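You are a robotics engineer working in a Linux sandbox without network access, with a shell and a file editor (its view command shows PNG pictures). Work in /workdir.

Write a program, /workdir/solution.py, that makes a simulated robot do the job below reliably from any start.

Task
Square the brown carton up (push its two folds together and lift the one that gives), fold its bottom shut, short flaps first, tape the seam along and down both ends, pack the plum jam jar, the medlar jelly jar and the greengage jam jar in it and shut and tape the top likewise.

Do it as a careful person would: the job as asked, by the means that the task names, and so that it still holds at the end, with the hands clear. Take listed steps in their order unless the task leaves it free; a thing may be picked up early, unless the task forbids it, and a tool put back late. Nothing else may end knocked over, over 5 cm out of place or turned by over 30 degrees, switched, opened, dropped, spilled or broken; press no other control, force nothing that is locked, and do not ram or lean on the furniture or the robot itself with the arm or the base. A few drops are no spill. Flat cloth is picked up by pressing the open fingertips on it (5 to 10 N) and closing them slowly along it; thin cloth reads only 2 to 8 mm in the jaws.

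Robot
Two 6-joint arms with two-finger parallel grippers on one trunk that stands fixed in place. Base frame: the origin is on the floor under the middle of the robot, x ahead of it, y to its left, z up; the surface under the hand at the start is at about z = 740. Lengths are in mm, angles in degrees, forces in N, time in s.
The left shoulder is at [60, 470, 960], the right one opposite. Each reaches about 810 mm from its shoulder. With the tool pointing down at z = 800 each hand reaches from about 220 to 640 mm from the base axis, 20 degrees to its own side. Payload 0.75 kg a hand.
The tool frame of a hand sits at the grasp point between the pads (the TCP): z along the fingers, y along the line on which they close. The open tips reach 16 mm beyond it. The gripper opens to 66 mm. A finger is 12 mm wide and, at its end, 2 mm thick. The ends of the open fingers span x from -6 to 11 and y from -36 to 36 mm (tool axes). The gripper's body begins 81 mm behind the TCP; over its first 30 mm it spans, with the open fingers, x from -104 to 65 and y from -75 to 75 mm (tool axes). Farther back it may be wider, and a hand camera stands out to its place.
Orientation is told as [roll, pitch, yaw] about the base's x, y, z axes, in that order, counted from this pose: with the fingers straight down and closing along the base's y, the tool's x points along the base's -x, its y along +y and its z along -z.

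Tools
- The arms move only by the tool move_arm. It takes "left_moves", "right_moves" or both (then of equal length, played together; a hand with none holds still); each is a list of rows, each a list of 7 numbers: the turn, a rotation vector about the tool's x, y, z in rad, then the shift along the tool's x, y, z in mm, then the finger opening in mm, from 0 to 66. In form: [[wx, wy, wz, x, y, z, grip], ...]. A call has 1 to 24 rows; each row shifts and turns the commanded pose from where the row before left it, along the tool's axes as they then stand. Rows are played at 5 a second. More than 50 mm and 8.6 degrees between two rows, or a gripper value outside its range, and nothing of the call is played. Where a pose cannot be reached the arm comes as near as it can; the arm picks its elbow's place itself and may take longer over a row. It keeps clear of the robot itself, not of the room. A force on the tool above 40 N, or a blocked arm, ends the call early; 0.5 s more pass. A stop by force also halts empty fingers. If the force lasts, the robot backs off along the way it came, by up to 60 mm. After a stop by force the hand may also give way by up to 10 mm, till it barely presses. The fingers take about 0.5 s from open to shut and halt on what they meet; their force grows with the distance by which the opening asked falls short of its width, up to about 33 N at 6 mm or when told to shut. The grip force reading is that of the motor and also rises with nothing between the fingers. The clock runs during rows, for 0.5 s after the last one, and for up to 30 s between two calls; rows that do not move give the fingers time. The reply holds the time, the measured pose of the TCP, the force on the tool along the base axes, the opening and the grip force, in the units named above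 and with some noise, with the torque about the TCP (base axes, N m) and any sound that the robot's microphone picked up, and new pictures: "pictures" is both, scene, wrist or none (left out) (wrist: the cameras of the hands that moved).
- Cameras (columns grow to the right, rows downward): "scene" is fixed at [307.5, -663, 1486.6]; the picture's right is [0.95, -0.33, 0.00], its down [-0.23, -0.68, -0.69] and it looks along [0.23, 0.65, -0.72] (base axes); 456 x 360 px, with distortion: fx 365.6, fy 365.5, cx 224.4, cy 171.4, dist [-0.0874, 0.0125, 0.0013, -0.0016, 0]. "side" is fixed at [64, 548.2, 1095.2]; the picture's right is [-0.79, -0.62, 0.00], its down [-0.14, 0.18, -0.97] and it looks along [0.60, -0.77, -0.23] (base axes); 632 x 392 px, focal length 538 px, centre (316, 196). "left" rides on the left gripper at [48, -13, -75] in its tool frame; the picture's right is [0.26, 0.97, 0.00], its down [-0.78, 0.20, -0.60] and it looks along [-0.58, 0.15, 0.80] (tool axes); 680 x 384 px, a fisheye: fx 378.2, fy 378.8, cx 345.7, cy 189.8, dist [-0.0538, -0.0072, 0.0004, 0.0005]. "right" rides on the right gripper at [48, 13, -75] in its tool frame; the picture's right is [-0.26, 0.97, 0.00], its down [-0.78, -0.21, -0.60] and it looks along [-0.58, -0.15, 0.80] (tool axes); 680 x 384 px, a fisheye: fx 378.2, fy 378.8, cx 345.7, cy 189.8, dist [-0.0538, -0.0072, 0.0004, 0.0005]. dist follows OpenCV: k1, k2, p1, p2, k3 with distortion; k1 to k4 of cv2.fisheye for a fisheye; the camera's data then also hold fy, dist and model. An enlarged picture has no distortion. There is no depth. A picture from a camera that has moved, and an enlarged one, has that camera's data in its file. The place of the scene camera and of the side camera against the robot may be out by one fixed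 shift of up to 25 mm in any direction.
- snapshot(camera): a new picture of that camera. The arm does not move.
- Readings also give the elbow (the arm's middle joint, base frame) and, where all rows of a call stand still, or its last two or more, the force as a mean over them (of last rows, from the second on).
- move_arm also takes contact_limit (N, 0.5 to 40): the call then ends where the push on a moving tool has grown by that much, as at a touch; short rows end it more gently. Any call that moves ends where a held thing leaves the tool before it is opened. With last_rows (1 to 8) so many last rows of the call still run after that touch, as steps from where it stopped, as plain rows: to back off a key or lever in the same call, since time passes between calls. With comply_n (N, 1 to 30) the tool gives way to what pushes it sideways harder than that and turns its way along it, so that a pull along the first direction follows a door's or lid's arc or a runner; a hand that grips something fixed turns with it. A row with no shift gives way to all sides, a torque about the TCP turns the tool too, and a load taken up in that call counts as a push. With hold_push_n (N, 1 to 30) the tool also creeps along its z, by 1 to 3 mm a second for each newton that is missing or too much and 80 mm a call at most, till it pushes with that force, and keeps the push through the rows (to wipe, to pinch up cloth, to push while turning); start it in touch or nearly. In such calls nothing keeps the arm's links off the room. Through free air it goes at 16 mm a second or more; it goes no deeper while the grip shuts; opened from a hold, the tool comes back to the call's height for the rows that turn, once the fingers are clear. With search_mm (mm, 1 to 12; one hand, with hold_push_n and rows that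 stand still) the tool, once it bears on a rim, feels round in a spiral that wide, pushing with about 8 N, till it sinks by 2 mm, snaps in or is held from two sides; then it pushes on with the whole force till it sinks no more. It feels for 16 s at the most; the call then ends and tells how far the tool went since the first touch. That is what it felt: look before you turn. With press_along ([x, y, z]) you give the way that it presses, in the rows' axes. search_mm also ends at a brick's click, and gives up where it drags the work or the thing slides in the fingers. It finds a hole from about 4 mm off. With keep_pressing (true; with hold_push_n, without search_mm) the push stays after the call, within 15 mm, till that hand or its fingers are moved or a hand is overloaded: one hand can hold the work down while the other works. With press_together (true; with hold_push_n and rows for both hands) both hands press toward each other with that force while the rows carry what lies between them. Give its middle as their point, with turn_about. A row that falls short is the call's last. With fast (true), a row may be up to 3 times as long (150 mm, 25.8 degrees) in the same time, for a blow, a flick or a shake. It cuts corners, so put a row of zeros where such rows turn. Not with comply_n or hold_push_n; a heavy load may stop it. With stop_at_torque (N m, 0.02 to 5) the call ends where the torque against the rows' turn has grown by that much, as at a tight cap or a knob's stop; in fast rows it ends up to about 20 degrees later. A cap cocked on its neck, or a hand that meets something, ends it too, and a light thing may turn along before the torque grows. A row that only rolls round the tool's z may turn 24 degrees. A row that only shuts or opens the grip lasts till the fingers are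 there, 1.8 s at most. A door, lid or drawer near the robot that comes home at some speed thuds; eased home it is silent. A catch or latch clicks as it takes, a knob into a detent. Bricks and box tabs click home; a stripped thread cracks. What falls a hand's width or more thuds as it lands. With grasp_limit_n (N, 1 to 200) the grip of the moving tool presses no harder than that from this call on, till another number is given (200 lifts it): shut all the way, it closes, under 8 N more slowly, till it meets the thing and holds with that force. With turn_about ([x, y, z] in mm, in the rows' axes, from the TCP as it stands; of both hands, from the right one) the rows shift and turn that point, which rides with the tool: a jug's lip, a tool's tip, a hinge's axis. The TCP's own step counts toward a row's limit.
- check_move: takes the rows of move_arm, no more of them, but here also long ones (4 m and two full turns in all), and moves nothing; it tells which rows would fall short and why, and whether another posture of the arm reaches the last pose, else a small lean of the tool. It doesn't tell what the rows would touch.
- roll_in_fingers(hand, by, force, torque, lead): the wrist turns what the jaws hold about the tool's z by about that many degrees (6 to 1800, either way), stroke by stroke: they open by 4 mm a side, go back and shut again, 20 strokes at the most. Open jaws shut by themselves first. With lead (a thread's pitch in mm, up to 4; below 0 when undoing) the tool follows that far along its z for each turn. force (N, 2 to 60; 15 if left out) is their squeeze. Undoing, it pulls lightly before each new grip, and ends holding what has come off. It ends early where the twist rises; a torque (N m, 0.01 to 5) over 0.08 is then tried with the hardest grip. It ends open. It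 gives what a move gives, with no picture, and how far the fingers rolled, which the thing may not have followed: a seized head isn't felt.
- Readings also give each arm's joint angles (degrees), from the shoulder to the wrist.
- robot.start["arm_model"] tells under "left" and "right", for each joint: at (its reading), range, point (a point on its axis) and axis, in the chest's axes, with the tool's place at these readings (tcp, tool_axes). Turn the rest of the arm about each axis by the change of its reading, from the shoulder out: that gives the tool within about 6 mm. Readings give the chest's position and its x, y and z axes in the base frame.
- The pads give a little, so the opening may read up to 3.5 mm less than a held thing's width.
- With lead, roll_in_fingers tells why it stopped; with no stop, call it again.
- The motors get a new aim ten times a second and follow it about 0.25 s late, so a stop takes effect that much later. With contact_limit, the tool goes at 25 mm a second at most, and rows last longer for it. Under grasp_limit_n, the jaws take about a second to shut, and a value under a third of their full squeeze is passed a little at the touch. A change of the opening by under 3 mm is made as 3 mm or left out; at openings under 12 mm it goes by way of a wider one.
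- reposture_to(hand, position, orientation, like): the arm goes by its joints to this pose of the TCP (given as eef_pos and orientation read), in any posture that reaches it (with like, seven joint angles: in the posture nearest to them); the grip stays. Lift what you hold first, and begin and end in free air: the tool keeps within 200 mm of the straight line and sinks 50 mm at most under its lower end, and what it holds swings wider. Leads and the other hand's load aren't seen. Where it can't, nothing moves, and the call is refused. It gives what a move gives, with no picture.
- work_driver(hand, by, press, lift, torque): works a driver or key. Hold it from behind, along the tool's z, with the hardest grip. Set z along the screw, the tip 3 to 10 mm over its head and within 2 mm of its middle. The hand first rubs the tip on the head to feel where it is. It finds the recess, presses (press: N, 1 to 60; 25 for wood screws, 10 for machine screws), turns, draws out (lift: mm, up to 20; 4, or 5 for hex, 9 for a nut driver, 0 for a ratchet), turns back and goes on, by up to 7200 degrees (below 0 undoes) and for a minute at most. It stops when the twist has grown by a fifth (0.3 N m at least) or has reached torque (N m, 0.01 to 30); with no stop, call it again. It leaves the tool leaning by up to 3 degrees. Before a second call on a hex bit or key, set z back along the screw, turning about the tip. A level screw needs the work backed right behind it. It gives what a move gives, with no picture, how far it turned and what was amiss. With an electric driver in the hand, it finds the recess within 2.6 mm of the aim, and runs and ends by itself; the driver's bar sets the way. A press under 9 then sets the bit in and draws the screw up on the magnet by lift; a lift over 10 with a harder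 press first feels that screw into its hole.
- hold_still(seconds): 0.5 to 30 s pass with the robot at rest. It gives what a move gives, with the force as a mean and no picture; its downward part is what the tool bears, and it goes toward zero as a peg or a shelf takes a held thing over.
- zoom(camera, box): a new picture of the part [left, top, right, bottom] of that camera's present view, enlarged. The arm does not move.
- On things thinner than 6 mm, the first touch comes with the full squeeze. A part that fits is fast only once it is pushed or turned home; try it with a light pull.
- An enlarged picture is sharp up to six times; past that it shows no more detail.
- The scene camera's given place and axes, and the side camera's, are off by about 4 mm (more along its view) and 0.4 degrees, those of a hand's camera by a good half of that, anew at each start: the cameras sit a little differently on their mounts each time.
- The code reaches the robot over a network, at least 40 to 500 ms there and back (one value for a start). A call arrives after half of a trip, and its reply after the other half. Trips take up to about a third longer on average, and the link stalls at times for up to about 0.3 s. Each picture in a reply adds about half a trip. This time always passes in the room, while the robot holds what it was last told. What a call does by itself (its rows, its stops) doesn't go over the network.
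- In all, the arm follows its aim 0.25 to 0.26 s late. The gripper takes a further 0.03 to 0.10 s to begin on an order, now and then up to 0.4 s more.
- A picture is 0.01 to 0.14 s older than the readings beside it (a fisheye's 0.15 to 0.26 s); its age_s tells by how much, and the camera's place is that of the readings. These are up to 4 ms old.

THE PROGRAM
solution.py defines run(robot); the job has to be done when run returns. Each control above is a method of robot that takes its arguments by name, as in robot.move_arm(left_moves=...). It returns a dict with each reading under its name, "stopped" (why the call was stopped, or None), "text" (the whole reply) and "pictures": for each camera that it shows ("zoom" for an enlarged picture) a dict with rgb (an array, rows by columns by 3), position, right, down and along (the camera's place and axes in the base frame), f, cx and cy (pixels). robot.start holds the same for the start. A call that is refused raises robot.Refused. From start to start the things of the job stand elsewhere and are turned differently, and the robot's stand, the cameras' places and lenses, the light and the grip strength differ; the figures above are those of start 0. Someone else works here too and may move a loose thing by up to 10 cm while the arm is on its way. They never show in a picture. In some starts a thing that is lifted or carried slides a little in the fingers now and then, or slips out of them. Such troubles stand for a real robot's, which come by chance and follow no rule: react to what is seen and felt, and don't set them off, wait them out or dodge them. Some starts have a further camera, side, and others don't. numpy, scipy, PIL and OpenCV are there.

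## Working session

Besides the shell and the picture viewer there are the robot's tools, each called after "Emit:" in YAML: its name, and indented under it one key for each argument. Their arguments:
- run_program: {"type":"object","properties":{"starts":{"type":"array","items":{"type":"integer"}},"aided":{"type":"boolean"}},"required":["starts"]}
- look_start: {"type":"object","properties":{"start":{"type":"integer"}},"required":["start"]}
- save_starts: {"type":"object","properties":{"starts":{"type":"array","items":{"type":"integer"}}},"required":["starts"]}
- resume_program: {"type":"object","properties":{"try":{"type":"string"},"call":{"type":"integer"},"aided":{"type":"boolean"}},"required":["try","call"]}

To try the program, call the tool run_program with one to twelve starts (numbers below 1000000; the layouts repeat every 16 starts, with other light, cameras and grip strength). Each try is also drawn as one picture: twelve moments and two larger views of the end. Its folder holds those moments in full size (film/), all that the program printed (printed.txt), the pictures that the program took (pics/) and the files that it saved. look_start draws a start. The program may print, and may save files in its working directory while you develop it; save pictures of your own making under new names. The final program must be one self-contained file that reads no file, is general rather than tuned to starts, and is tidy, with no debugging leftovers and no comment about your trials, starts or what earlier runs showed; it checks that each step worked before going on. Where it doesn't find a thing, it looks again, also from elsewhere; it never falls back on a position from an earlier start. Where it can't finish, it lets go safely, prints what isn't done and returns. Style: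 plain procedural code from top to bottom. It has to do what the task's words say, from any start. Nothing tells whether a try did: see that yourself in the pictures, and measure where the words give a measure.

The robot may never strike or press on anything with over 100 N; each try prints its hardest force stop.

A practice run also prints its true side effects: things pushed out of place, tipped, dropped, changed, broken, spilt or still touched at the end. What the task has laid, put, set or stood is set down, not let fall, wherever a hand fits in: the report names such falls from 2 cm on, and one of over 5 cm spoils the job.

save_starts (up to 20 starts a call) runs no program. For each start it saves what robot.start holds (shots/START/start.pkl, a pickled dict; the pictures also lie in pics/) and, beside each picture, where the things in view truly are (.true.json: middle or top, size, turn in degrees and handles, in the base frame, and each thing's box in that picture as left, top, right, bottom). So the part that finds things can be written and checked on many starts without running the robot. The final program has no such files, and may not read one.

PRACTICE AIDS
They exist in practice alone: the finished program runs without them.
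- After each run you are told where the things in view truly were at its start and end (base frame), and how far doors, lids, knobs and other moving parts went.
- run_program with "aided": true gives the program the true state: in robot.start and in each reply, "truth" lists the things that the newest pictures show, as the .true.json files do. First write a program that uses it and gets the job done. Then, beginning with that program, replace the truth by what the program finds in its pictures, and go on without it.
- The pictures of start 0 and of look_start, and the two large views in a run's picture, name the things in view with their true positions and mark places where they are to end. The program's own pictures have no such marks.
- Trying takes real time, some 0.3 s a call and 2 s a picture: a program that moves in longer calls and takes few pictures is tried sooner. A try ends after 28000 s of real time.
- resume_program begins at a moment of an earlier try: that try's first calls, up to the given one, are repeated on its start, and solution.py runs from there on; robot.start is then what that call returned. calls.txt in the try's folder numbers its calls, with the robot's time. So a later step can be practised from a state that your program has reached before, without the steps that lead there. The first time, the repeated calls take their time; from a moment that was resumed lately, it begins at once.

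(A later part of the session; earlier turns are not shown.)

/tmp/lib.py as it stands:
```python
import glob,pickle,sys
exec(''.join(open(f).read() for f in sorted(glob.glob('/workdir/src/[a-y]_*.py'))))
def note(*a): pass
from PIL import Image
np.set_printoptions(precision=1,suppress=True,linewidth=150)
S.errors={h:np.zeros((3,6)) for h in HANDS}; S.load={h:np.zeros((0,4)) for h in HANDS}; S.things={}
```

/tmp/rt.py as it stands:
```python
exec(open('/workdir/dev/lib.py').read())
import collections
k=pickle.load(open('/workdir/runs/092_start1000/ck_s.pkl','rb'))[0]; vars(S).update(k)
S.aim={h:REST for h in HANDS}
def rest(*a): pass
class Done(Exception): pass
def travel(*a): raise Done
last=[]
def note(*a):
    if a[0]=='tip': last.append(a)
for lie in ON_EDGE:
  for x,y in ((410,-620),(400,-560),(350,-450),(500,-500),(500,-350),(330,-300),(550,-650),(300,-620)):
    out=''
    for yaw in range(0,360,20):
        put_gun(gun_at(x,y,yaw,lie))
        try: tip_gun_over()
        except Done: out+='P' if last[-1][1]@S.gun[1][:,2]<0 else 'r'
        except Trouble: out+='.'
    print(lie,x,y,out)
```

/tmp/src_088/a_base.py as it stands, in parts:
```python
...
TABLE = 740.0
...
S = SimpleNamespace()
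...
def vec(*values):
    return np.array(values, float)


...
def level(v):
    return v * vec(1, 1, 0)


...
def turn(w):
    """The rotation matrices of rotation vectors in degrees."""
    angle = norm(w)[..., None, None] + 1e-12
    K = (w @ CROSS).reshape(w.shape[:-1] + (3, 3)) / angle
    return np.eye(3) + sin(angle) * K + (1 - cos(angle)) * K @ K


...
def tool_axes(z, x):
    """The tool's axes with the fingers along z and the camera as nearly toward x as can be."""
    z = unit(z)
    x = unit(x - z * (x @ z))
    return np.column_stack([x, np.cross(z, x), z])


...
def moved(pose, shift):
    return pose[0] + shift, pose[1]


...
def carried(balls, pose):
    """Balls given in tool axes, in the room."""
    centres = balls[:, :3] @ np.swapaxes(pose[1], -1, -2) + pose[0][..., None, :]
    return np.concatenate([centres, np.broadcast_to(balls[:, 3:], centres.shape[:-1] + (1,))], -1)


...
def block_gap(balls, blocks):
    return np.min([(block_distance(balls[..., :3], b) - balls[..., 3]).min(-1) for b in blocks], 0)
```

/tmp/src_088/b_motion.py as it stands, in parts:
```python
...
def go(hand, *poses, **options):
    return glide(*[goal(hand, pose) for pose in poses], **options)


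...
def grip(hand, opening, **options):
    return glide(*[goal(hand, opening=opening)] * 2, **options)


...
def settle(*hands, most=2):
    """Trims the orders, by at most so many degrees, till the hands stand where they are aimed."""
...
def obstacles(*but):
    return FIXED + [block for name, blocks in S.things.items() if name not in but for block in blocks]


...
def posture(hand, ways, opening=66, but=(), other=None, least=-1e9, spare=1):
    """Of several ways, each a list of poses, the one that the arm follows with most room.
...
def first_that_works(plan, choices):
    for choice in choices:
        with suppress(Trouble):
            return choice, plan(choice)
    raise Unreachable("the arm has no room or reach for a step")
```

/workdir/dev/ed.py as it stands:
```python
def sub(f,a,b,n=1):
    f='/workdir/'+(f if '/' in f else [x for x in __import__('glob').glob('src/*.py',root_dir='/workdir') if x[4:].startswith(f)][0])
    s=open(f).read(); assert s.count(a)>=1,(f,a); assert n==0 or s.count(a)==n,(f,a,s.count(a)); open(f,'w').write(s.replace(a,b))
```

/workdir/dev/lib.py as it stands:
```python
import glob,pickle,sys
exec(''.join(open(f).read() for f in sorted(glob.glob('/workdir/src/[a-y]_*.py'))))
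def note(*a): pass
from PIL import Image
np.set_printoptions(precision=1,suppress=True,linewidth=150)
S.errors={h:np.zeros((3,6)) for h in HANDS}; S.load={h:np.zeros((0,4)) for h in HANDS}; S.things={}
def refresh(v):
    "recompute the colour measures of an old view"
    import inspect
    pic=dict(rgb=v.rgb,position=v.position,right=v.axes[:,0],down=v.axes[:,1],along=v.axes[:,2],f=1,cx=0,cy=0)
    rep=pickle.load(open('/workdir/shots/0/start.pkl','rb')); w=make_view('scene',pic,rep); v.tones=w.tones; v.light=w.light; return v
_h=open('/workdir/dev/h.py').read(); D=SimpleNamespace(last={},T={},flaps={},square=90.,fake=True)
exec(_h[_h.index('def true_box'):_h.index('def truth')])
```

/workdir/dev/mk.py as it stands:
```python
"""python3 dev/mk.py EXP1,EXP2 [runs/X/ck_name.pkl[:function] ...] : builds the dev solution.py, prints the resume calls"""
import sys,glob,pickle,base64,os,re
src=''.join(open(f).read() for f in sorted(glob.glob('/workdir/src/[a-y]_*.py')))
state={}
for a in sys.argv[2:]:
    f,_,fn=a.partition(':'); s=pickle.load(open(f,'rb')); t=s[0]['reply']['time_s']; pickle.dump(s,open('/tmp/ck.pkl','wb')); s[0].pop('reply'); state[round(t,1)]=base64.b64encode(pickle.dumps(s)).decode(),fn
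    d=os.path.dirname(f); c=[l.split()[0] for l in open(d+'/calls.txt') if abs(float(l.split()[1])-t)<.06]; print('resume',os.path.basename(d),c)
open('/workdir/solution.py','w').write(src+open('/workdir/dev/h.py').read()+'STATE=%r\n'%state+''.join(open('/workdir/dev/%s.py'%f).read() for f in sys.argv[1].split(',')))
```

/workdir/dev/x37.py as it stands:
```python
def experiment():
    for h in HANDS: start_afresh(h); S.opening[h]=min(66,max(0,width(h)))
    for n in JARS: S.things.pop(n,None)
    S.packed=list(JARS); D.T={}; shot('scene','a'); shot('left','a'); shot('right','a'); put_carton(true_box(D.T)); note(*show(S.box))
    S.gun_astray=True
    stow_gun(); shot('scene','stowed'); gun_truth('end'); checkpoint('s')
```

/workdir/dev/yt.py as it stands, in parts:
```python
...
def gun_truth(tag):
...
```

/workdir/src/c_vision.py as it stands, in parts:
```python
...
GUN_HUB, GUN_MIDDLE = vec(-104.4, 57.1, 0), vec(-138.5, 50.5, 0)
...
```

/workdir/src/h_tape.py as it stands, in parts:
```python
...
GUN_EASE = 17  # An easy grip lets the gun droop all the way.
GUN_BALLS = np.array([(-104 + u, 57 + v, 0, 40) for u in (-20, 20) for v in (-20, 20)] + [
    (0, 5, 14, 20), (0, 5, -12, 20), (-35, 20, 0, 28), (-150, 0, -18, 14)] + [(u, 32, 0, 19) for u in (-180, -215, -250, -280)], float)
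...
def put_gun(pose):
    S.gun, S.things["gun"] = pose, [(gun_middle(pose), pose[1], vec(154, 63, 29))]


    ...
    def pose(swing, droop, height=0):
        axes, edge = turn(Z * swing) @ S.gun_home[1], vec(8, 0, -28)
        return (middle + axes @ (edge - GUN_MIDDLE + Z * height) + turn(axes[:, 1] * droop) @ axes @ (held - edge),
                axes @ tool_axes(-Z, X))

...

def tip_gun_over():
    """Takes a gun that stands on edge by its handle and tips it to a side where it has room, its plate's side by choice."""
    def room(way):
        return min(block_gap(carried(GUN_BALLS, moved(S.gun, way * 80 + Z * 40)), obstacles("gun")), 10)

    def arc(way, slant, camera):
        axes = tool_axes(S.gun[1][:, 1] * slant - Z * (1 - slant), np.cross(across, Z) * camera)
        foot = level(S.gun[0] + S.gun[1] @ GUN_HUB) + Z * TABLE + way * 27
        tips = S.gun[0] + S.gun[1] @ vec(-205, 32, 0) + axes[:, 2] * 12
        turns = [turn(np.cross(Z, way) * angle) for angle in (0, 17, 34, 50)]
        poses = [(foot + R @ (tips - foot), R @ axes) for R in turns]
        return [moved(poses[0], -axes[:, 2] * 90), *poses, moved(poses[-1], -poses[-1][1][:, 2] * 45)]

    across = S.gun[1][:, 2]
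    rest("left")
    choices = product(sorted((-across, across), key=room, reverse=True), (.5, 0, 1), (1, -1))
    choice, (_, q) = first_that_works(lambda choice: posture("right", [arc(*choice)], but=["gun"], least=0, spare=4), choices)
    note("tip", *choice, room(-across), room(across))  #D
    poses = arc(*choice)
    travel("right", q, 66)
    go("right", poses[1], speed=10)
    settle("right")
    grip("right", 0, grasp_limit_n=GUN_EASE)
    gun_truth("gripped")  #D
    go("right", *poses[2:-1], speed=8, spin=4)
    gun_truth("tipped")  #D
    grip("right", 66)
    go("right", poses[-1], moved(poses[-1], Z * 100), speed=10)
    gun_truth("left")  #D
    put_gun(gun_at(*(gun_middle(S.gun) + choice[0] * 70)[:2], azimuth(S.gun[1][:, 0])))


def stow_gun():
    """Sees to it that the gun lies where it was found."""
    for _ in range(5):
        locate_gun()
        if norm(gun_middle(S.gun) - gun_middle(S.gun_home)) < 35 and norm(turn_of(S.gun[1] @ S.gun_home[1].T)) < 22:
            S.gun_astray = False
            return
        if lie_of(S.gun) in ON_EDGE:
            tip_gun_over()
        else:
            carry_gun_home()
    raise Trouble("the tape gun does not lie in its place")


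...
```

```bash
cd /workdir; for d in runs/093* runs/094*; do echo $d; cut -c1-200 $d/log.txt | grep -v "^gun\|score" | head -40; done
```

```text
runs/093_start1000
C (359 -109 859) yaw -27 up (-0 -0 -57) sq 88 fb:47 bb:51 lb:88 rb:88 bt:6
tip (-0.91 -0.41 -0) 0.5 1 10 10
  gun gripped h-tip (-8 9 34) cz 827 droop 59 tilt 90 w 34 lag (-1 2 -2)
  gun tipped h-tip (-32 -2 23) cz 816 droop 35 tilt 41 w 34 lag (-2 0 -1)
  gun left h-tip (-54 18 -206) cz 769 droop -0 tilt 0 w 66 lag (-0 -1 1)
carry 250 -1 -40 0
STOP stopped in row 4 (right hand): the force on the tool passed its limit at 40 N (the readings are from after the stop); the commanded pose is now the measured one
hold tape gun 26 (-0.47 -0.28 0.31)
  gun lifted h-tip (-14 4 -26) cz 906 droop 75 tilt 79 w 22 lag (1 2 4)
  gun hang h-tip (-15 -7 -25) cz 908 droop 75 tilt 79 w 22 lag (-1 -0 -2)
  gun 72 h-tip (-14 -6 -29) cz 899 droop 71 tilt 74 w 22 lag (-0 -1 0)
  gun 72 h-tip (-8 -4 -31) cz 882 droop 61 tilt 62 w 22 lag (0 0 4)
  gun 62 h-tip (-3 -2 -32) cz 866 droop 47 tilt 47 w 22 lag (1 -2 5)
  gun 46 h-tip (3 1 -29) cz 845 droop 33 tilt 34 w 22 lag (-2 1 0)
  gun 30 h-tip (10 4 -23) cz 815 droop 19.6 tilt 20 w 22 lag (-2 -1 -2)
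  gun 15 h-tip (14 6 -17) cz 781 droop 7.9 tilt 9 w 22 lag (-2 0 -2)
  gun 2.5 h-tip (16 8 -2) cz 773 droop -6 tilt 6 w 22 lag (2 -0 5)
  gun end h-tip (-3 -69 -209) cz 769 droop -0 tilt 0 w 66 lag (-1 -0 -1)
CK s t 1228.6
runs/094_start1021
C (360 -108 790) yaw 152 up (0 -0 57) sq 88 ft:47 bt:52 rt:88 lt:88 lb:90
tip (0.94 -0.34 -0) 0 1 10 10
  gun gripped h-tip (0 -21 4) cz 789 droop -10.3 tilt 90 w 34 lag (1 -2 -0)
  gun tipped h-tip (2 -22 3) cz 792 droop -4.8 tilt 41 w 34 lag (3 -3 1)
REACH right:((-26 61 40 -2.8 127 82) -0.87)
File "solution.py", line 2204, in stow_gun tip_gun_over() File "solution.py", line 2191, in tip_gun_over go("right", poses[-1], moved(poses[-1], Z * 100), speed=10) File "solution.py", line 344, in go
```

```bash
cd /workdir; python3 - <<'E'
s=open('src/h_tape.py').read()
a=s.index('def tip_gun_over'); b=s.index('def stow_gun')
s=s[:a]+'''def tip_gun_over():
    """Takes a gun that stands on edge by its handle and tips it to a side where it has room, its plate's side by choice."""
    def tipped(pose, way, angle):
        foot, R = level(S.gun[0] + S.gun[1] @ GUN_HUB) + Z * TABLE + way * 27, turn(np.cross(Z, way) * angle)
        return foot + R @ (pose[0] - foot), R @ pose[1]

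    def room(way):
        return min(block_gap(carried(GUN_BALLS, moved(tipped(S.gun, way, 90), Z * 100)), obstacles("gun")), 60)

    def arc(way, slant, camera):
        axes = tool_axes(S.gun[1][:, 1] * slant - Z * (1 - slant), np.cross(across, Z) * camera)
        grasp = S.gun[0] + S.gun[1] @ vec(-205, 32, 0) + axes[:, 2] * 12, axes
        poses = [tipped(grasp, way, angle) for angle in (0, 17, 34, 50)]
        return [moved(grasp, -axes[:, 2] * 90), *poses, moved(poses[-1], Z * 15 - poses[-1][1][:, 2] * 70)]

    across = S.gun[1][:, 2]
    rest("left")
    choices = product(sorted((-across, across), key=room, reverse=True), (.5, 0, 1), (1, -1))
    choice, (_, q) = first_that_works(lambda choice: posture("right", [arc(*choice)], but=["gun"], least=0, spare=4), choices)
    note("tip", *choice, room(-across), room(across))  #D
    poses = arc(*choice)
    travel("right", q, 66)
    go("right", poses[1], speed=10)
    settle("right")
    grip("right", 0, grasp_limit_n=GUN_EASE)
    go("right", *poses[2:-1], speed=8, spin=4)
    gun_truth("tipped")  #D
    grip("right", 66)
    put_gun(tipped(S.gun, choice[0], 90))
    go("right", poses[-1], speed=10)
    gun_truth("left")  #D


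'''+s[b:]
open('src/h_tape.py','w').write(s)
E
python3 /tmp/rt.py;  python3 dev/mk.py yt,x37 runs/084_start1000/ck_a.pkl runs/088_start1021/ck_a.pkl
```

```text
(-90, 49.3, 84) 410 -620 rrrrrPPPPPPPPPPPrP
(-90, 49.3, 84) 400 -560 PrrrrPPrPPPPP.PPrP
(-90, 49.3, 84) 350 -450 PPP..PPPPrrrrr..PP
(-90, 49.3, 84) 500 -500 PrrrrrrrrPPrPPPPPP
(-90, 49.3, 84) 500 -350 PP..rrrrrrrrPPPPPP
(-90, 49.3, 84) 330 -300 PPPP...rrrrrrrr.PP
(-90, 49.3, 84) 550 -650 rrrrrrrPrrPPPPPPPr
(-90, 49.3, 84) 300 -620 Pr..PPPPPPPr...rrr
(-90, -21.3, 47.6) 410 -620 PPPrrrrPPPPPPPPPPP
(-90, -21.3, 47.6) 400 -560 PPP.rrPPPPrPPPrPPr
(-90, -21.3, 47.6) 350 -450 PPPPPPPPPPrrrrrrrr
(-90, -21.3, 47.6) 500 -500 PPPrrrrrrrPPPPPPPP
(-90, -21.3, 47.6) 500 -350 PPrrrrrrrr......PP
(-90, -21.3, 47.6) 330 -300 PPPPPPrrrr.......P
(-90, -21.3, 47.6) 550 -650 Prrrrrrr.PPPPPPPPP
(-90, -21.3, 47.6) 300 -620 PPPPPPPPPrrrrrrrrr
resume 084_start1000 ['561']
resume 088_start1021 ['861']
```

Emit:
resume_program:
  try: "084_start1000"
  call: 561
  aided: true

```text
start 1000: the program ran to its end; ended at 1172 s after 33 calls; force stops 0; side effects: none; picture: runs/095_start1000/film.png
truly, at the start (base frame, mm): brown carton middle [244.0, -193.0, 742.0], turned -90.0 degrees; plum jam jar middle [376.0, -17.0, 772.0], turned 174.0 degrees; brown carton inside top [202.0, -193.0, 813.0], turned -90.0 degrees; medlar jelly jar middle [478.0, 169.0, 772.0], turned -24.0 degrees; greengage jam jar middle [324.0, 157.0, 772.0], turned -11.0 degrees; brown carton back top flap middle [329.0, -332.0, 751.0], turned to 0.0 degrees (shut 90.0, open 0.0); brown carton front top flap middle [328.0, -192.0, 742.0], turned to 0.0 degrees (shut 90.0, open 0.0); brown carton left top flap middle [324.0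, -162.0, 748.0], turned to 0.0 degrees (shut 90.0, open 0.0); brown carton back wall middle [245.0, -333.0, 751.0], turned to 178.0 degrees (shut 90.0, open 0.0); brown carton left wall middle [244.0, -163.0, 748.0], turned to 2.0 degrees (shut 90.0, open 0.0); brown carton back bottom flap middle [161.0, -333.0, 751.0], turned to 0.0 degrees (shut 90.0, open 0.0); brown carton left bottom flap middle [164.0, -163.0, 748.0], turned to 0.0 degrees (shut 90.0, open 0.0); brown carton front bottom flap middle [160.0, -193.0, 742.0], turned to 0.0 degrees (shut 90.0, open 0.0); red tape gun middle [419.0, -515.0, 769.0], turned 22.0 degrees; leaflet middle [729.0, -209.0, 873.0], turned -93.0 degrees
truly, at the end (base frame, mm): brown carton middle [324.0, -172.0, 859.0], turned -27.0 degrees; plum jam jar middle [550.0, 315.0, 772.0], turned -140.0 degrees; greengage jam jar middle [589.0, 398.0, 772.0], turned 34.0 degrees; red tape gun middle [330.0, -692.0, 769.0], turned -21.0 degrees
truly, parts that move: brown carton back top flap turns from 90 (shut) to 0 (open) degrees: 0 at the start, 0 to 5.7 on the way, 5.7 at the end; brown carton front top flap turns from 90 (shut) to 0 (open) degrees: 0 at the start, 0 to 0 on the way, 0 at the end; brown carton left top flap turns from 90 (shut) to 0 (open) degrees: 0 at the start, 0 to 0 on the way, -0 at the end; brown carton back wall turns from 90 (shut) to 0 (open) degrees: 178 at the start, 91.9 to 178 on the way, 91.9 at the end; brown carton left wall turns from 90 (shut) to 0 (open) degrees: 2 at the start, 2 to 88.1 on the way, 88.1 at the end; brown carton back bottom flap turns from 90 (shut) to 0 (open) degrees: 0 at the start, 0 to 51 on the way, 51 at the end; brown carton left bottom flap turns from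 90 (shut) to 0 (open) degrees: 0 at the start, 0 to 88.1 on the way, 88.1 at the end; brown carton front bottom flap turns from 90 (shut) to 0 (open) degrees: 0 at the start, 0 to 47.2 on the way, 47.2 at the end
```

Emit:
resume_program:
  try: "088_start1021"
  call: 861
  aided: true

```text
start 1021: the program ran to its end; ended at 1476 s after 19 calls; force stops 0; side effects: jam tape gun is still touched; picture: runs/096_start1021/film.png
truly, at the start (base frame, mm): brown carton middle [359.0, -215.0, 742.0], turned -6.0 degrees; plum jam jar middle [404.0, -14.0, 772.0], turned 19.0 degrees; brown carton inside top [354.0, -256.0, 813.0], turned -6.0 degrees; medlar jelly jar middle [434.0, 85.0, 772.0], turned -146.0 degrees; greengage jam jar middle [553.0, 38.0, 772.0], turned -20.0 degrees; brown carton left bottom flap middle [320.0, -291.0, 748.0], turned to 0.0 degrees (shut 90.0, open 0.0); brown carton front bottom flap middle [349.0, -298.0, 742.0], turned to 0.0 degrees (shut 90.0, open 0.0); brown carton left wall middle [329.0, -211.0, 748.0], turned to 2.0 degrees (shut 90.0, open 0.0); brown carton back bottom flap middle [488.0, -314.0, 751.0], turned to 0.0 degrees (shut 90.0, open 0.0); brown carton back wall middle [498.0, -230.0, 751.0], turned to 178.0 degrees (shut 90.0, open 0.0); brown carton right bottom flap middle [519.0, -313.0, 744.0], turned to -0.0 degrees (shut 90.0, open 0.0); brown carton left top flap middle [338.0, -132.0, 748.0], turned to 0.0 degrees (shut 90.0, open 0.0); brown carton front top flap middle [368.0, -131.0, 742.0], turned to 0.0 degrees (shut 90.0, open 0.0); brown carton back top flap middle [507.0, -147.0, 751.0], turned to 0.0 degrees (shut 90.0, open 0.0); red tape gun middle [405.0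, -503.0, 769.0], turned -7.0 degrees; leaflet middle [746.0, -266.0, 873.0], turned -80.0 degrees
truly, at the end (base frame, mm): brown carton middle [329.0, -173.0, 790.0], turned 152.0 degrees; greengage jam jar middle [329.0, -141.0, 777.0], turned -112.0 degrees; red tape gun middle [328.0, -549.0, 790.0], turned 87.0 degrees
truly, parts that move: brown carton left bottom flap turns from 90 (shut) to 0 (open) degrees: 0 at the start, 0 to 89.7 on the way, 89.7 at the end; brown carton front bottom flap turns from 90 (shut) to 0 (open) degrees: 0 at the start, 0 to 0 on the way, 0 at the end; brown carton left wall turns from 90 (shut) to 0 (open) degrees: 2 at the start, 2 to 88.3 on the way, 88.3 at the end; brown carton back bottom flap turns from 90 (shut) to 0 (open) degrees: 0 at the start, 0 to 0 on the way, 0 at the end; brown carton back wall turns from 90 (shut) to 0 (open) degrees: 178 at the start, 91.7 to 178 on the way, 91.7 at the end; brown carton right bottom flap turns from 90 (shut) to 0 (open) degrees: -0 at the start, -0 to -0 on the way, -0 at the end; brown carton left top flap turns from 90 (shut) to 0 (open) degrees: 0 at the start, 0 to 87.9 on the way, 87.9 at the end; brown carton front top flap turns from 90 (shut) to 0 (open) degrees: 0 at the start, 0 to 47.3 on the way, 47.3 at the end
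```

```bash
cd /workdir; for d in runs/095* runs/096*; do echo $d; cut -c1-200 $d/log.txt | grep -v "^gun\|score" | head -40; done
```

```text
runs/095_start1000
C (359 -109 859) yaw -27 up (-0 -0 -57) sq 88 fb:47 bb:51 lb:88 rb:88 bt:6
posture right 24 0 (-29 24 77 -170 -99 28)
tip (-0.85 -0.53 -0) 0.5 1 15 60
  gun tipped h-tip (-31 -3 23) cz 816 droop 35 tilt 41 w 34 lag (-1 -2 -1)
  gun left h-tip (-44 29 -132) cz 769 droop -0 tilt 0 w 66 lag (-0 -1 -2)
posture right -1.7 0 (-41 17.9 119 -15.6 82 164)
carry 281 1 -40 0
File "solution.py", line 2515, in experiment stow_gun(); shot('scene','stowed'); gun_truth('end'); checkpoint('s') File "solution.py", line 2207, in stow_gun carry_gun_home() File "solution.py", line 
runs/096_start1021
C (360 -108 790) yaw 152 up (0 -0 57) sq 88 ft:47 bt:52 rt:88 lt:88 lb:90
posture right 19.2 0 (-38 12.5 112 14.7 57 65)
tip (-0.94 0.34 0) 0.5 1 60 60
  gun tipped h-tip (-1 -23 1) cz 791 droop -7.8 tilt 139 w 34 lag (-1 2 -3)
STOP (right hand out of reach, approached as far as the arm can: row 6 (row 6: the arm would meet the robot's body; short by 9.0 mm and 0.0 degrees))
  gun left h-tip (-6 -17 6) cz 790 droop 14.5 tilt 163 w 66 lag (0 0 0)
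File "solution.py", line 477, in travel reposture(hand, S.joints[hand]) File "solution.py", line 285, in reposture take(S.robot.reposture_to(hand=hand, position=tcp.tolist(), orientation=angles.tolist
```

```bash
cd /workdir; tail -1 runs/095*/log.txt | cut -c200-900; tail -1 runs/096*/log.txt | cut -c100-900; grep "^gun" runs/095*/log.txt | tail -9; python3 dev/vm.py 095_start1000 "" 3 .7 2>&1 | tail -2; cat dev/vm.py | head -20
```

```text
 2136, in carry_gun_home grasp = tail_pose(recheck_gun(), back, camera, lean) File "solution.py", line 2026, in recheck_gun raise Trouble("the tape gun is not where it was") <run_path>.Trouble: the tape gun is not where it was
gun (475 -641 166) (8.8 -17.6 2.1) 0.12 (414 -627 827) -67
gun (414 -686 123) (0.53 -5.9 -1.4) 0.33 (414 -627 827) -67
gun (422 -621 302) (7.7 -1.3 1.8) 0.5 (414 -627 827) -67
gun (437 -666 258) (3.2 -6.7 -5.9) 0.34 (414 -627 827) -67
gun (334 -690 340) (-4.9 1.2 -0.35) 1 (330 -692 769) -21
gun (374 -729 348) (18.4 11 7.8) 0.43 (330 -692 769) -21
gun (356 -697 325) (5 -5.7 1.5) 0.51 (330 -692 769) -21
gun (329 -698 344) (-6.5 5.8 -0.33) 0.39 (330 -692 769) -21
gun (331 -688 -21) (-3.1 2.1 -0.6) 0.2 (330 -692 769) -21
    ~~~~~~~~~~~~~~~~^^^^^^^^^^^^^^^^
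ValueError: cannot write empty image
"""python3 dev/vm.py RUN caller cols scale [first last] : montage of saved views by caller -> v/a.png"""
import sys,glob,pickle,numpy as np
from PIL import Image
d,who,cols,sc=sys.argv[1],sys.argv[2],int(sys.argv[3]),float(sys.argv[4]); ims=[]
exec(open('/workdir/dev/lib.py').read())
for f in sorted(glob.glob('/workdir/runs/%s/v*.pkl'%d)):
    x=pickle.load(open(f,'rb'))
    if x[-1] in who.split(',') or f[-7:-4] in who.split(','): ims.append(x[1]['rgb']); print(f[-8:],x[0],x[2]['time_s'],end='; ')
if len(sys.argv)>5: ims=ims[int(sys.argv[5]):int(sys.argv[6])]
w,h=int(680*sc),int(384*sc); M=Image.new('RGB',(w*cols,h*((len(ims)+cols-1)//cols)))
for i,im in enumerate(ims): M.paste(Image.fromarray(im).resize((w,h),Image.LANCZOS),(i%cols*w,i//cols*h))
M.save('/workdir/v/a.png')
```

```bash
cd /workdir; python3 - <<'E'
exec(open('/workdir/dev/ed.py').read())
sub('h_','''moved(poses[-1], Z * 15 - poses[-1][1][:, 2] * 70)]''','''moved(poses[-1], Z * 10 - poses[-1][1][:, 2] * 45)]''')
sub('h_','''    choices = product(sorted((-across, across), key=room, reverse=True), (.5, 0, 1), (1, -1))
    choice, (_, q) = first_that_works(lambda choice: posture("right", [arc(*choice)], but=["gun"], least=0, spare=4), choices)
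''','''    choices = product((32, 0), sorted((-across, across), key=room, reverse=True), (.5, 0, 1), (1, -1))
    (_, *choice), (_, q) = first_that_works(lambda c: posture("right", [arc(*c[1:])], but=["gun"], least=c[0], spare=3), choices)
''')
E
python3 /tmp/rt.py; sed -i "s/    stow_gun(); shot/    note('RESULT',attempt(stow_gun)); shot/" dev/x37.py; python3 dev/mk.py yt,x37 runs/084_start1000/ck_a.pkl runs/088_start1021/ck_a.pkl
```

```text
(-90, 49.3, 84) 410 -620 PrrrrPPPPPPPPPPPrP
(-90, 49.3, 84) 400 -560 PrrrrPPrPPPPr.PPrP
(-90, 49.3, 84) 350 -450 PPP..PPPrrrrrr..PP
(-90, 49.3, 84) 500 -500 PrrrrrrrrPPrPPPPPP
(-90, 49.3, 84) 500 -350 PP..rrrrrrrrPPPPPP
(-90, 49.3, 84) 330 -300 PPPP...rrrrrrrr.PP
(-90, 49.3, 84) 550 -650 rrrrrrrPrrPPPPPPPP
(-90, 49.3, 84) 300 -620 PP.PPPPPPPPrr.rrrr
(-90, -21.3, 47.6) 410 -620 PPP.rrPPPPPPPPrrPP
(-90, -21.3, 47.6) 400 -560 PPPP.rPPPPrrPPrrrr
(-90, -21.3, 47.6) 350 -450 PPPPPPPPPPrrrrrrrr
(-90, -21.3, 47.6) 500 -500 PPPrrrrrrrPPPPPPPP
(-90, -21.3, 47.6) 500 -350 PPPrrrrrrr......PP
(-90, -21.3, 47.6) 330 -300 PPPPPPPrrr........
(-90, -21.3, 47.6) 550 -650 Prrrrrrr.PPPPPPPPP
(-90, -21.3, 47.6) 300 -620 PPPPPPPPPrrrrrrrrr
resume 084_start1000 ['561']
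resume 088_start1021 ['861']
```

Emit:
resume_program:
  try: "088_start1021"
  call: 861
  aided: true

```text
start 1021: the program ran to its end; ended at 1535 s after 57 calls; force stops 0; side effects: none; picture: runs/097_start1021/film.png
truly, at the start (base frame, mm): brown carton middle [359.0, -215.0, 742.0], turned -6.0 degrees; plum jam jar middle [404.0, -14.0, 772.0], turned 19.0 degrees; brown carton inside top [354.0, -256.0, 813.0], turned -6.0 degrees; medlar jelly jar middle [434.0, 85.0, 772.0], turned -146.0 degrees; greengage jam jar middle [553.0, 38.0, 772.0], turned -20.0 degrees; brown carton left bottom flap middle [320.0, -291.0, 748.0], turned to 0.0 degrees (shut 90.0, open 0.0); brown carton front bottom flap middle [349.0, -298.0, 742.0], turned to 0.0 degrees (shut 90.0, open 0.0); brown carton left wall middle [329.0, -211.0, 748.0], turned to 2.0 degrees (shut 90.0, open 0.0); brown carton back bottom flap middle [488.0, -314.0, 751.0], turned to 0.0 degrees (shut 90.0, open 0.0); brown carton back wall middle [498.0, -230.0, 751.0], turned to 178.0 degrees (shut 90.0, open 0.0); brown carton right bottom flap middle [519.0, -313.0, 744.0], turned to -0.0 degrees (shut 90.0, open 0.0); brown carton left top flap middle [338.0, -132.0, 748.0], turned to 0.0 degrees (shut 90.0, open 0.0); brown carton front top flap middle [368.0, -131.0, 742.0], turned to 0.0 degrees (shut 90.0, open 0.0); brown carton back top flap middle [507.0, -147.0, 751.0], turned to 0.0 degrees (shut 90.0, open 0.0); red tape gun middle [405.0, -503.0, 769.0], turned -7.0 degrees; leaflet middle [746.0, -266.0, 873.0], turned -80.0 degrees
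truly, at the end (base frame, mm): brown carton middle [329.0, -173.0, 790.0], turned 152.0 degrees; greengage jam jar middle [329.0, -141.0, 777.0], turned -112.0 degrees; red tape gun middle [408.0, -508.0, 769.0], turned 10.0 degrees; brown carton front top flap middle [341.0, -150.0, 862.0], turned to 47.3 degrees (shut 90.0, open 0.0); brown carton left top flap middle [418.0, -140.0, 835.0], turned to 87.9 degrees (shut 90.0, open 0.0); brown carton left wall middle [450.0, -155.0, 790.0], turned to 88.3 degrees (shut 90.0, open 0.0); brown carton front bottom flap middle [345.0, -141.0, 742.0], turned to 90.0 degrees (shut 90.0, open 0.0); brown carton left bottom flap middle [418.0, -140.0, 745.0], turned to 89.7 degrees (shut 90.0, open 0.0); brown carton back top flap middle [379.0, -69.0, 860.0], turned to 52.1 degrees (shut 90.0, open 0.0); brown carton right top flap middle [302.0, -77.0, 835.0], turned to 88.1 degrees (shut 90.0, open 0.0)
truly, parts that move: brown carton left bottom flap turns from 90 (shut) to 0 (open) degrees: 0 at the start, 0 to 89.7 on the way, 89.7 at the end; brown carton front bottom flap turns from 90 (shut) to 0 (open) degrees: 0 at the start, 0 to 90 on the way, 90 at the end; brown carton left wall turns from 90 (shut) to 0 (open) degrees: 2 at the start, 2 to 88.3 on the way, 88.3 at the end; brown carton back bottom flap turns from 90 (shut) to 0 (open) degrees: 0 at the start, 0 to 0 on the way, 0 at the end; brown carton back wall turns from 90 (shut) to 0 (open) degrees: 178 at the start, 91.7 to 178 on the way, 91.7 at the end; brown carton right bottom flap turns from 90 (shut) to 0 (open) degrees: -0 at the start, -0 to -0 on the way, -0 at the end; brown carton left top flap turns from 90 (shut) to 0 (open) degrees: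 0 at the start, 0 to 87.9 on the way, 87.9 at the end; brown carton front top flap turns from 90 (shut) to 0 (open) degrees: 0 at the start, 0 to 47.3 on the way, 47.3 at the end
```

Emit:
resume_program:
  try: "084_start1000"
  call: 561
  aided: true

```text
start 1000: the program ran to its end; ended at 1224 s after 67 calls; force stops 0; side effects: none; picture: runs/098_start1000/film.png
truly, at the start (base frame, mm): brown carton middle [244.0, -193.0, 742.0], turned -90.0 degrees; plum jam jar middle [376.0, -17.0, 772.0], turned 174.0 degrees; brown carton inside top [202.0, -193.0, 813.0], turned -90.0 degrees; medlar jelly jar middle [478.0, 169.0, 772.0], turned -24.0 degrees; greengage jam jar middle [324.0, 157.0, 772.0], turned -11.0 degrees; brown carton back top flap middle [329.0, -332.0, 751.0], turned to 0.0 degrees (shut 90.0, open 0.0); brown carton front top flap middle [328.0, -192.0, 742.0], turned to 0.0 degrees (shut 90.0, open 0.0); brown carton left top flap middle [324.0, -162.0, 748.0], turned to 0.0 degrees (shut 90.0, open 0.0); brown carton back wall middle [245.0, -333.0, 751.0], turned to 178.0 degrees (shut 90.0, open 0.0); brown carton left wall middle [244.0, -163.0, 748.0], turned to 2.0 degrees (shut 90.0, open 0.0); brown carton back bottom flap middle [161.0, -333.0, 751.0], turned to 0.0 degrees (shut 90.0, open 0.0); brown carton left bottom flap middle [164.0, -163.0, 748.0], turned to 0.0 degrees (shut 90.0, open 0.0); brown carton front bottom flap middle [160.0, -193.0, 742.0], turned to 0.0 degrees (shut 90.0, open 0.0); red tape gun middle [419.0, -515.0, 769.0], turned 22.0 degrees; leaflet middle [729.0, -209.0, 873.0], turned -93.0 degrees
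truly, at the end (base frame, mm): brown carton middle [324.0, -172.0, 859.0], turned -27.0 degrees; plum jam jar middle [550.0, 315.0, 772.0], turned -140.0 degrees; greengage jam jar middle [589.0, 398.0, 772.0], turned 34.0 degrees; red tape gun middle [428.0, -515.0, 769.0], turned 25.0 degrees; brown carton front bottom flap middle [336.0, -148.0, 931.0], turned to 47.2 degrees (shut 90.0, open 0.0); brown carton right bottom flap middle [419.0, -138.0, 904.0], turned to 88.3 degrees (shut 90.0, open 0.0); brown carton right wall middle [450.0, -155.0, 859.0], turned to 88.1 degrees (shut 90.0, open 0.0); brown carton front top flap middle [324.0, -172.0, 775.0], turned to 0.0 degrees (shut 90.0, open 0.0); brown carton right top flap middle [450.0, -156.0, 779.0], turned to 0.0 degrees (shut 90.0, open 0.0); brown carton left bottom flap middle [300.0, -80.0, 904.0], turned to 88.1 degrees (shut 90.0, open 0.0); brown carton back bottom flap middle [382.0, -71.0, 929.0], turned to 51.0 degrees (shut 90.0, open 0.0); brown carton left wall middle [269.0, -62.0, 859.0], turned to 88.1 degrees (shut 90.0, open 0.0)
truly, parts that move: brown carton back top flap turns from 90 (shut) to 0 (open) degrees: 0 at the start, 0 to 5.7 on the way, 5.7 at the end; brown carton front top flap turns from 90 (shut) to 0 (open) degrees: 0 at the start, 0 to 0 on the way, 0 at the end; brown carton left top flap turns from 90 (shut) to 0 (open) degrees: 0 at the start, 0 to 0 on the way, -0 at the end; brown carton back wall turns from 90 (shut) to 0 (open) degrees: 178 at the start, 91.9 to 178 on the way, 91.9 at the end; brown carton left wall turns from 90 (shut) to 0 (open) degrees: 2 at the start, 2 to 88.1 on the way, 88.1 at the end; brown carton back bottom flap turns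 from 90 (shut) to 0 (open) degrees: 0 at the start, 0 to 51 on the way, 51 at the end; brown carton left bottom flap turns from 90 (shut) to 0 (open) degrees: 0 at the start, 0 to 88.1 on the way, 88.1 at the end; brown carton front bottom flap turns from 90 (shut) to 0 (open) degrees: 0 at the start, 0 to 47.2 on the way, 47.2 at the end
```

```bash
cd /workdir; for d in runs/097* runs/098*; do echo $d; cut -c1-200 $d/log.txt | grep -v "^gun\|score\|  gun [0-9]" | head -40; done
```

```text
runs/097_start1021
C (360 -108 790) yaw 152 up (0 -0 57) sq 88 ft:47 bt:52 rt:88 lt:88 lb:90
tip (0.94 -0.34 -0) 0 1 60 60
  gun tipped h-tip (3 -24 6) cz 792 droop -4.8 tilt 41 w 34 lag (0 -1 -1)
  gun left h-tip (-24 1 -51) cz 769 droop -0 tilt 0 w 66 lag (-0 -2 2)
carry 281 1 0 15
hold tape gun 22 (0.49 0.48 -0.83)
  gun lifted h-tip (22 13 -30) cz 926 droop 79 tilt 85 w 22 lag (2 1 -1)
  gun hang h-tip (24 5 -32) cz 932 droop 79 tilt 85 w 22 lag (1 -1 1)
RESULT True
  gun end h-tip (-34 -81 -211) cz 769 droop -0 tilt 0 w 66 lag (-1 0 -1)
CK s t 1535.3
runs/098_start1000
C (359 -109 859) yaw -27 up (-0 -0 -57) sq 88 fb:47 bb:51 lb:88 rb:88 bt:6
tip (-0.91 -0.41 -0) 0.5 1 15 60
  gun tipped h-tip (-31 -4 25) cz 817 droop 35 tilt 41 w 34 lag (-1 -0 -0)
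  gun left h-tip (-47 25 -113) cz 769 droop -0 tilt 0 w 66 lag (-2 0 -2)
posture right 17.6 0 (-42 6.5 128 -6 66 -9.9)
carry 250 -1 -20 0
hold tape gun 22 (-0.27 0.83 -0.86)
  gun lifted h-tip (10 -10 -9) cz 920 droop 79 tilt 87 w 22 lag (0 1 2)
  gun hang h-tip (12 5 -8) cz 926 droop 79 tilt 87 w 22 lag (-0 1 1)
RESULT True
  gun end h-tip (-6 -76 -209) cz 769 droop -0 tilt 0 w 66 lag (1 -0 -1)
CK s t 1223.9
```

```bash
cd /workdir; python3 dev/mk.py yt; timeout 550 bash dev/dr.sh 0 6 2>&1 | tail -12; python3 dev/final.py; rm -rf /tmp/src_099; cp -r src /tmp/src_099; wc solution.py; sed -n '/^def park_jars/,/^def [a-z_]*(/p' src/g_jars.py
```

```text
== 0
      1 posture left 23 2 (21 44 118 -63 -74 -1.4)
== 6
      1 posture right 7.6 0 (-7.5 17.8 88 2.4 72 166)
      1 posture right 7.5 0 (-7.5 17.8 88 2.4 72 166)
      1 posture right 11.3 0 (24 11.4 92 41 44 -61)
      1 HIT r fixed:-2 travel(hand, joints_for(hand, both(steps[0], 30)[hand][0], f
      1 HIT r fixed:-2 glide(both((end, *last)), both((end + Z * 5, *last), 30), sp
2356 lines; longest 150 ; unused ['_', 'run'] ; undefined []
  2356  14667 106108 solution.py
def park_jars():
    """Stands the jars that are not yet packed aside, where the left hand reaches them."""
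    def distance(name):
        return norm(level(S.jars[name][0] - SHOULDER["left"]))

    def parked(name):
        x, y, _ = S.jars[name][0]
        return upright(S.jars[name]) and y > 295 and x + y > 780 and distance(name) < 610

    loose = [name for name in JARS if name not in S.packed]
    for name in loose * bool(S.tries):
        locate_jar("left", name, (180, 120, 240))
    for _ in range(12):
        astray = sorted((name for name in loose if not parked(name)), key=distance)
        if not astray:
            return rest(*HANDS)
        in_way = [name for name in loose if min(norm(jar_middle(S.jars[name]) - jar_middle(S.jars[other])) for other in astray) < 80]
        choices = [(hand, name) for names in (astray, in_way) for hand in HANDS for name in names if hand == "right" or distance(name) < 720]
        hand, name = first_that_works(lambda choice: plan_pick(*choice, None), choices)[0]
        move_jar(hand, name, S.parking if hand == "left" else HANDOVER)
        rest("right")
    raise Trouble("the jars do not stay aside")


def pack_jar(name, slot):
```

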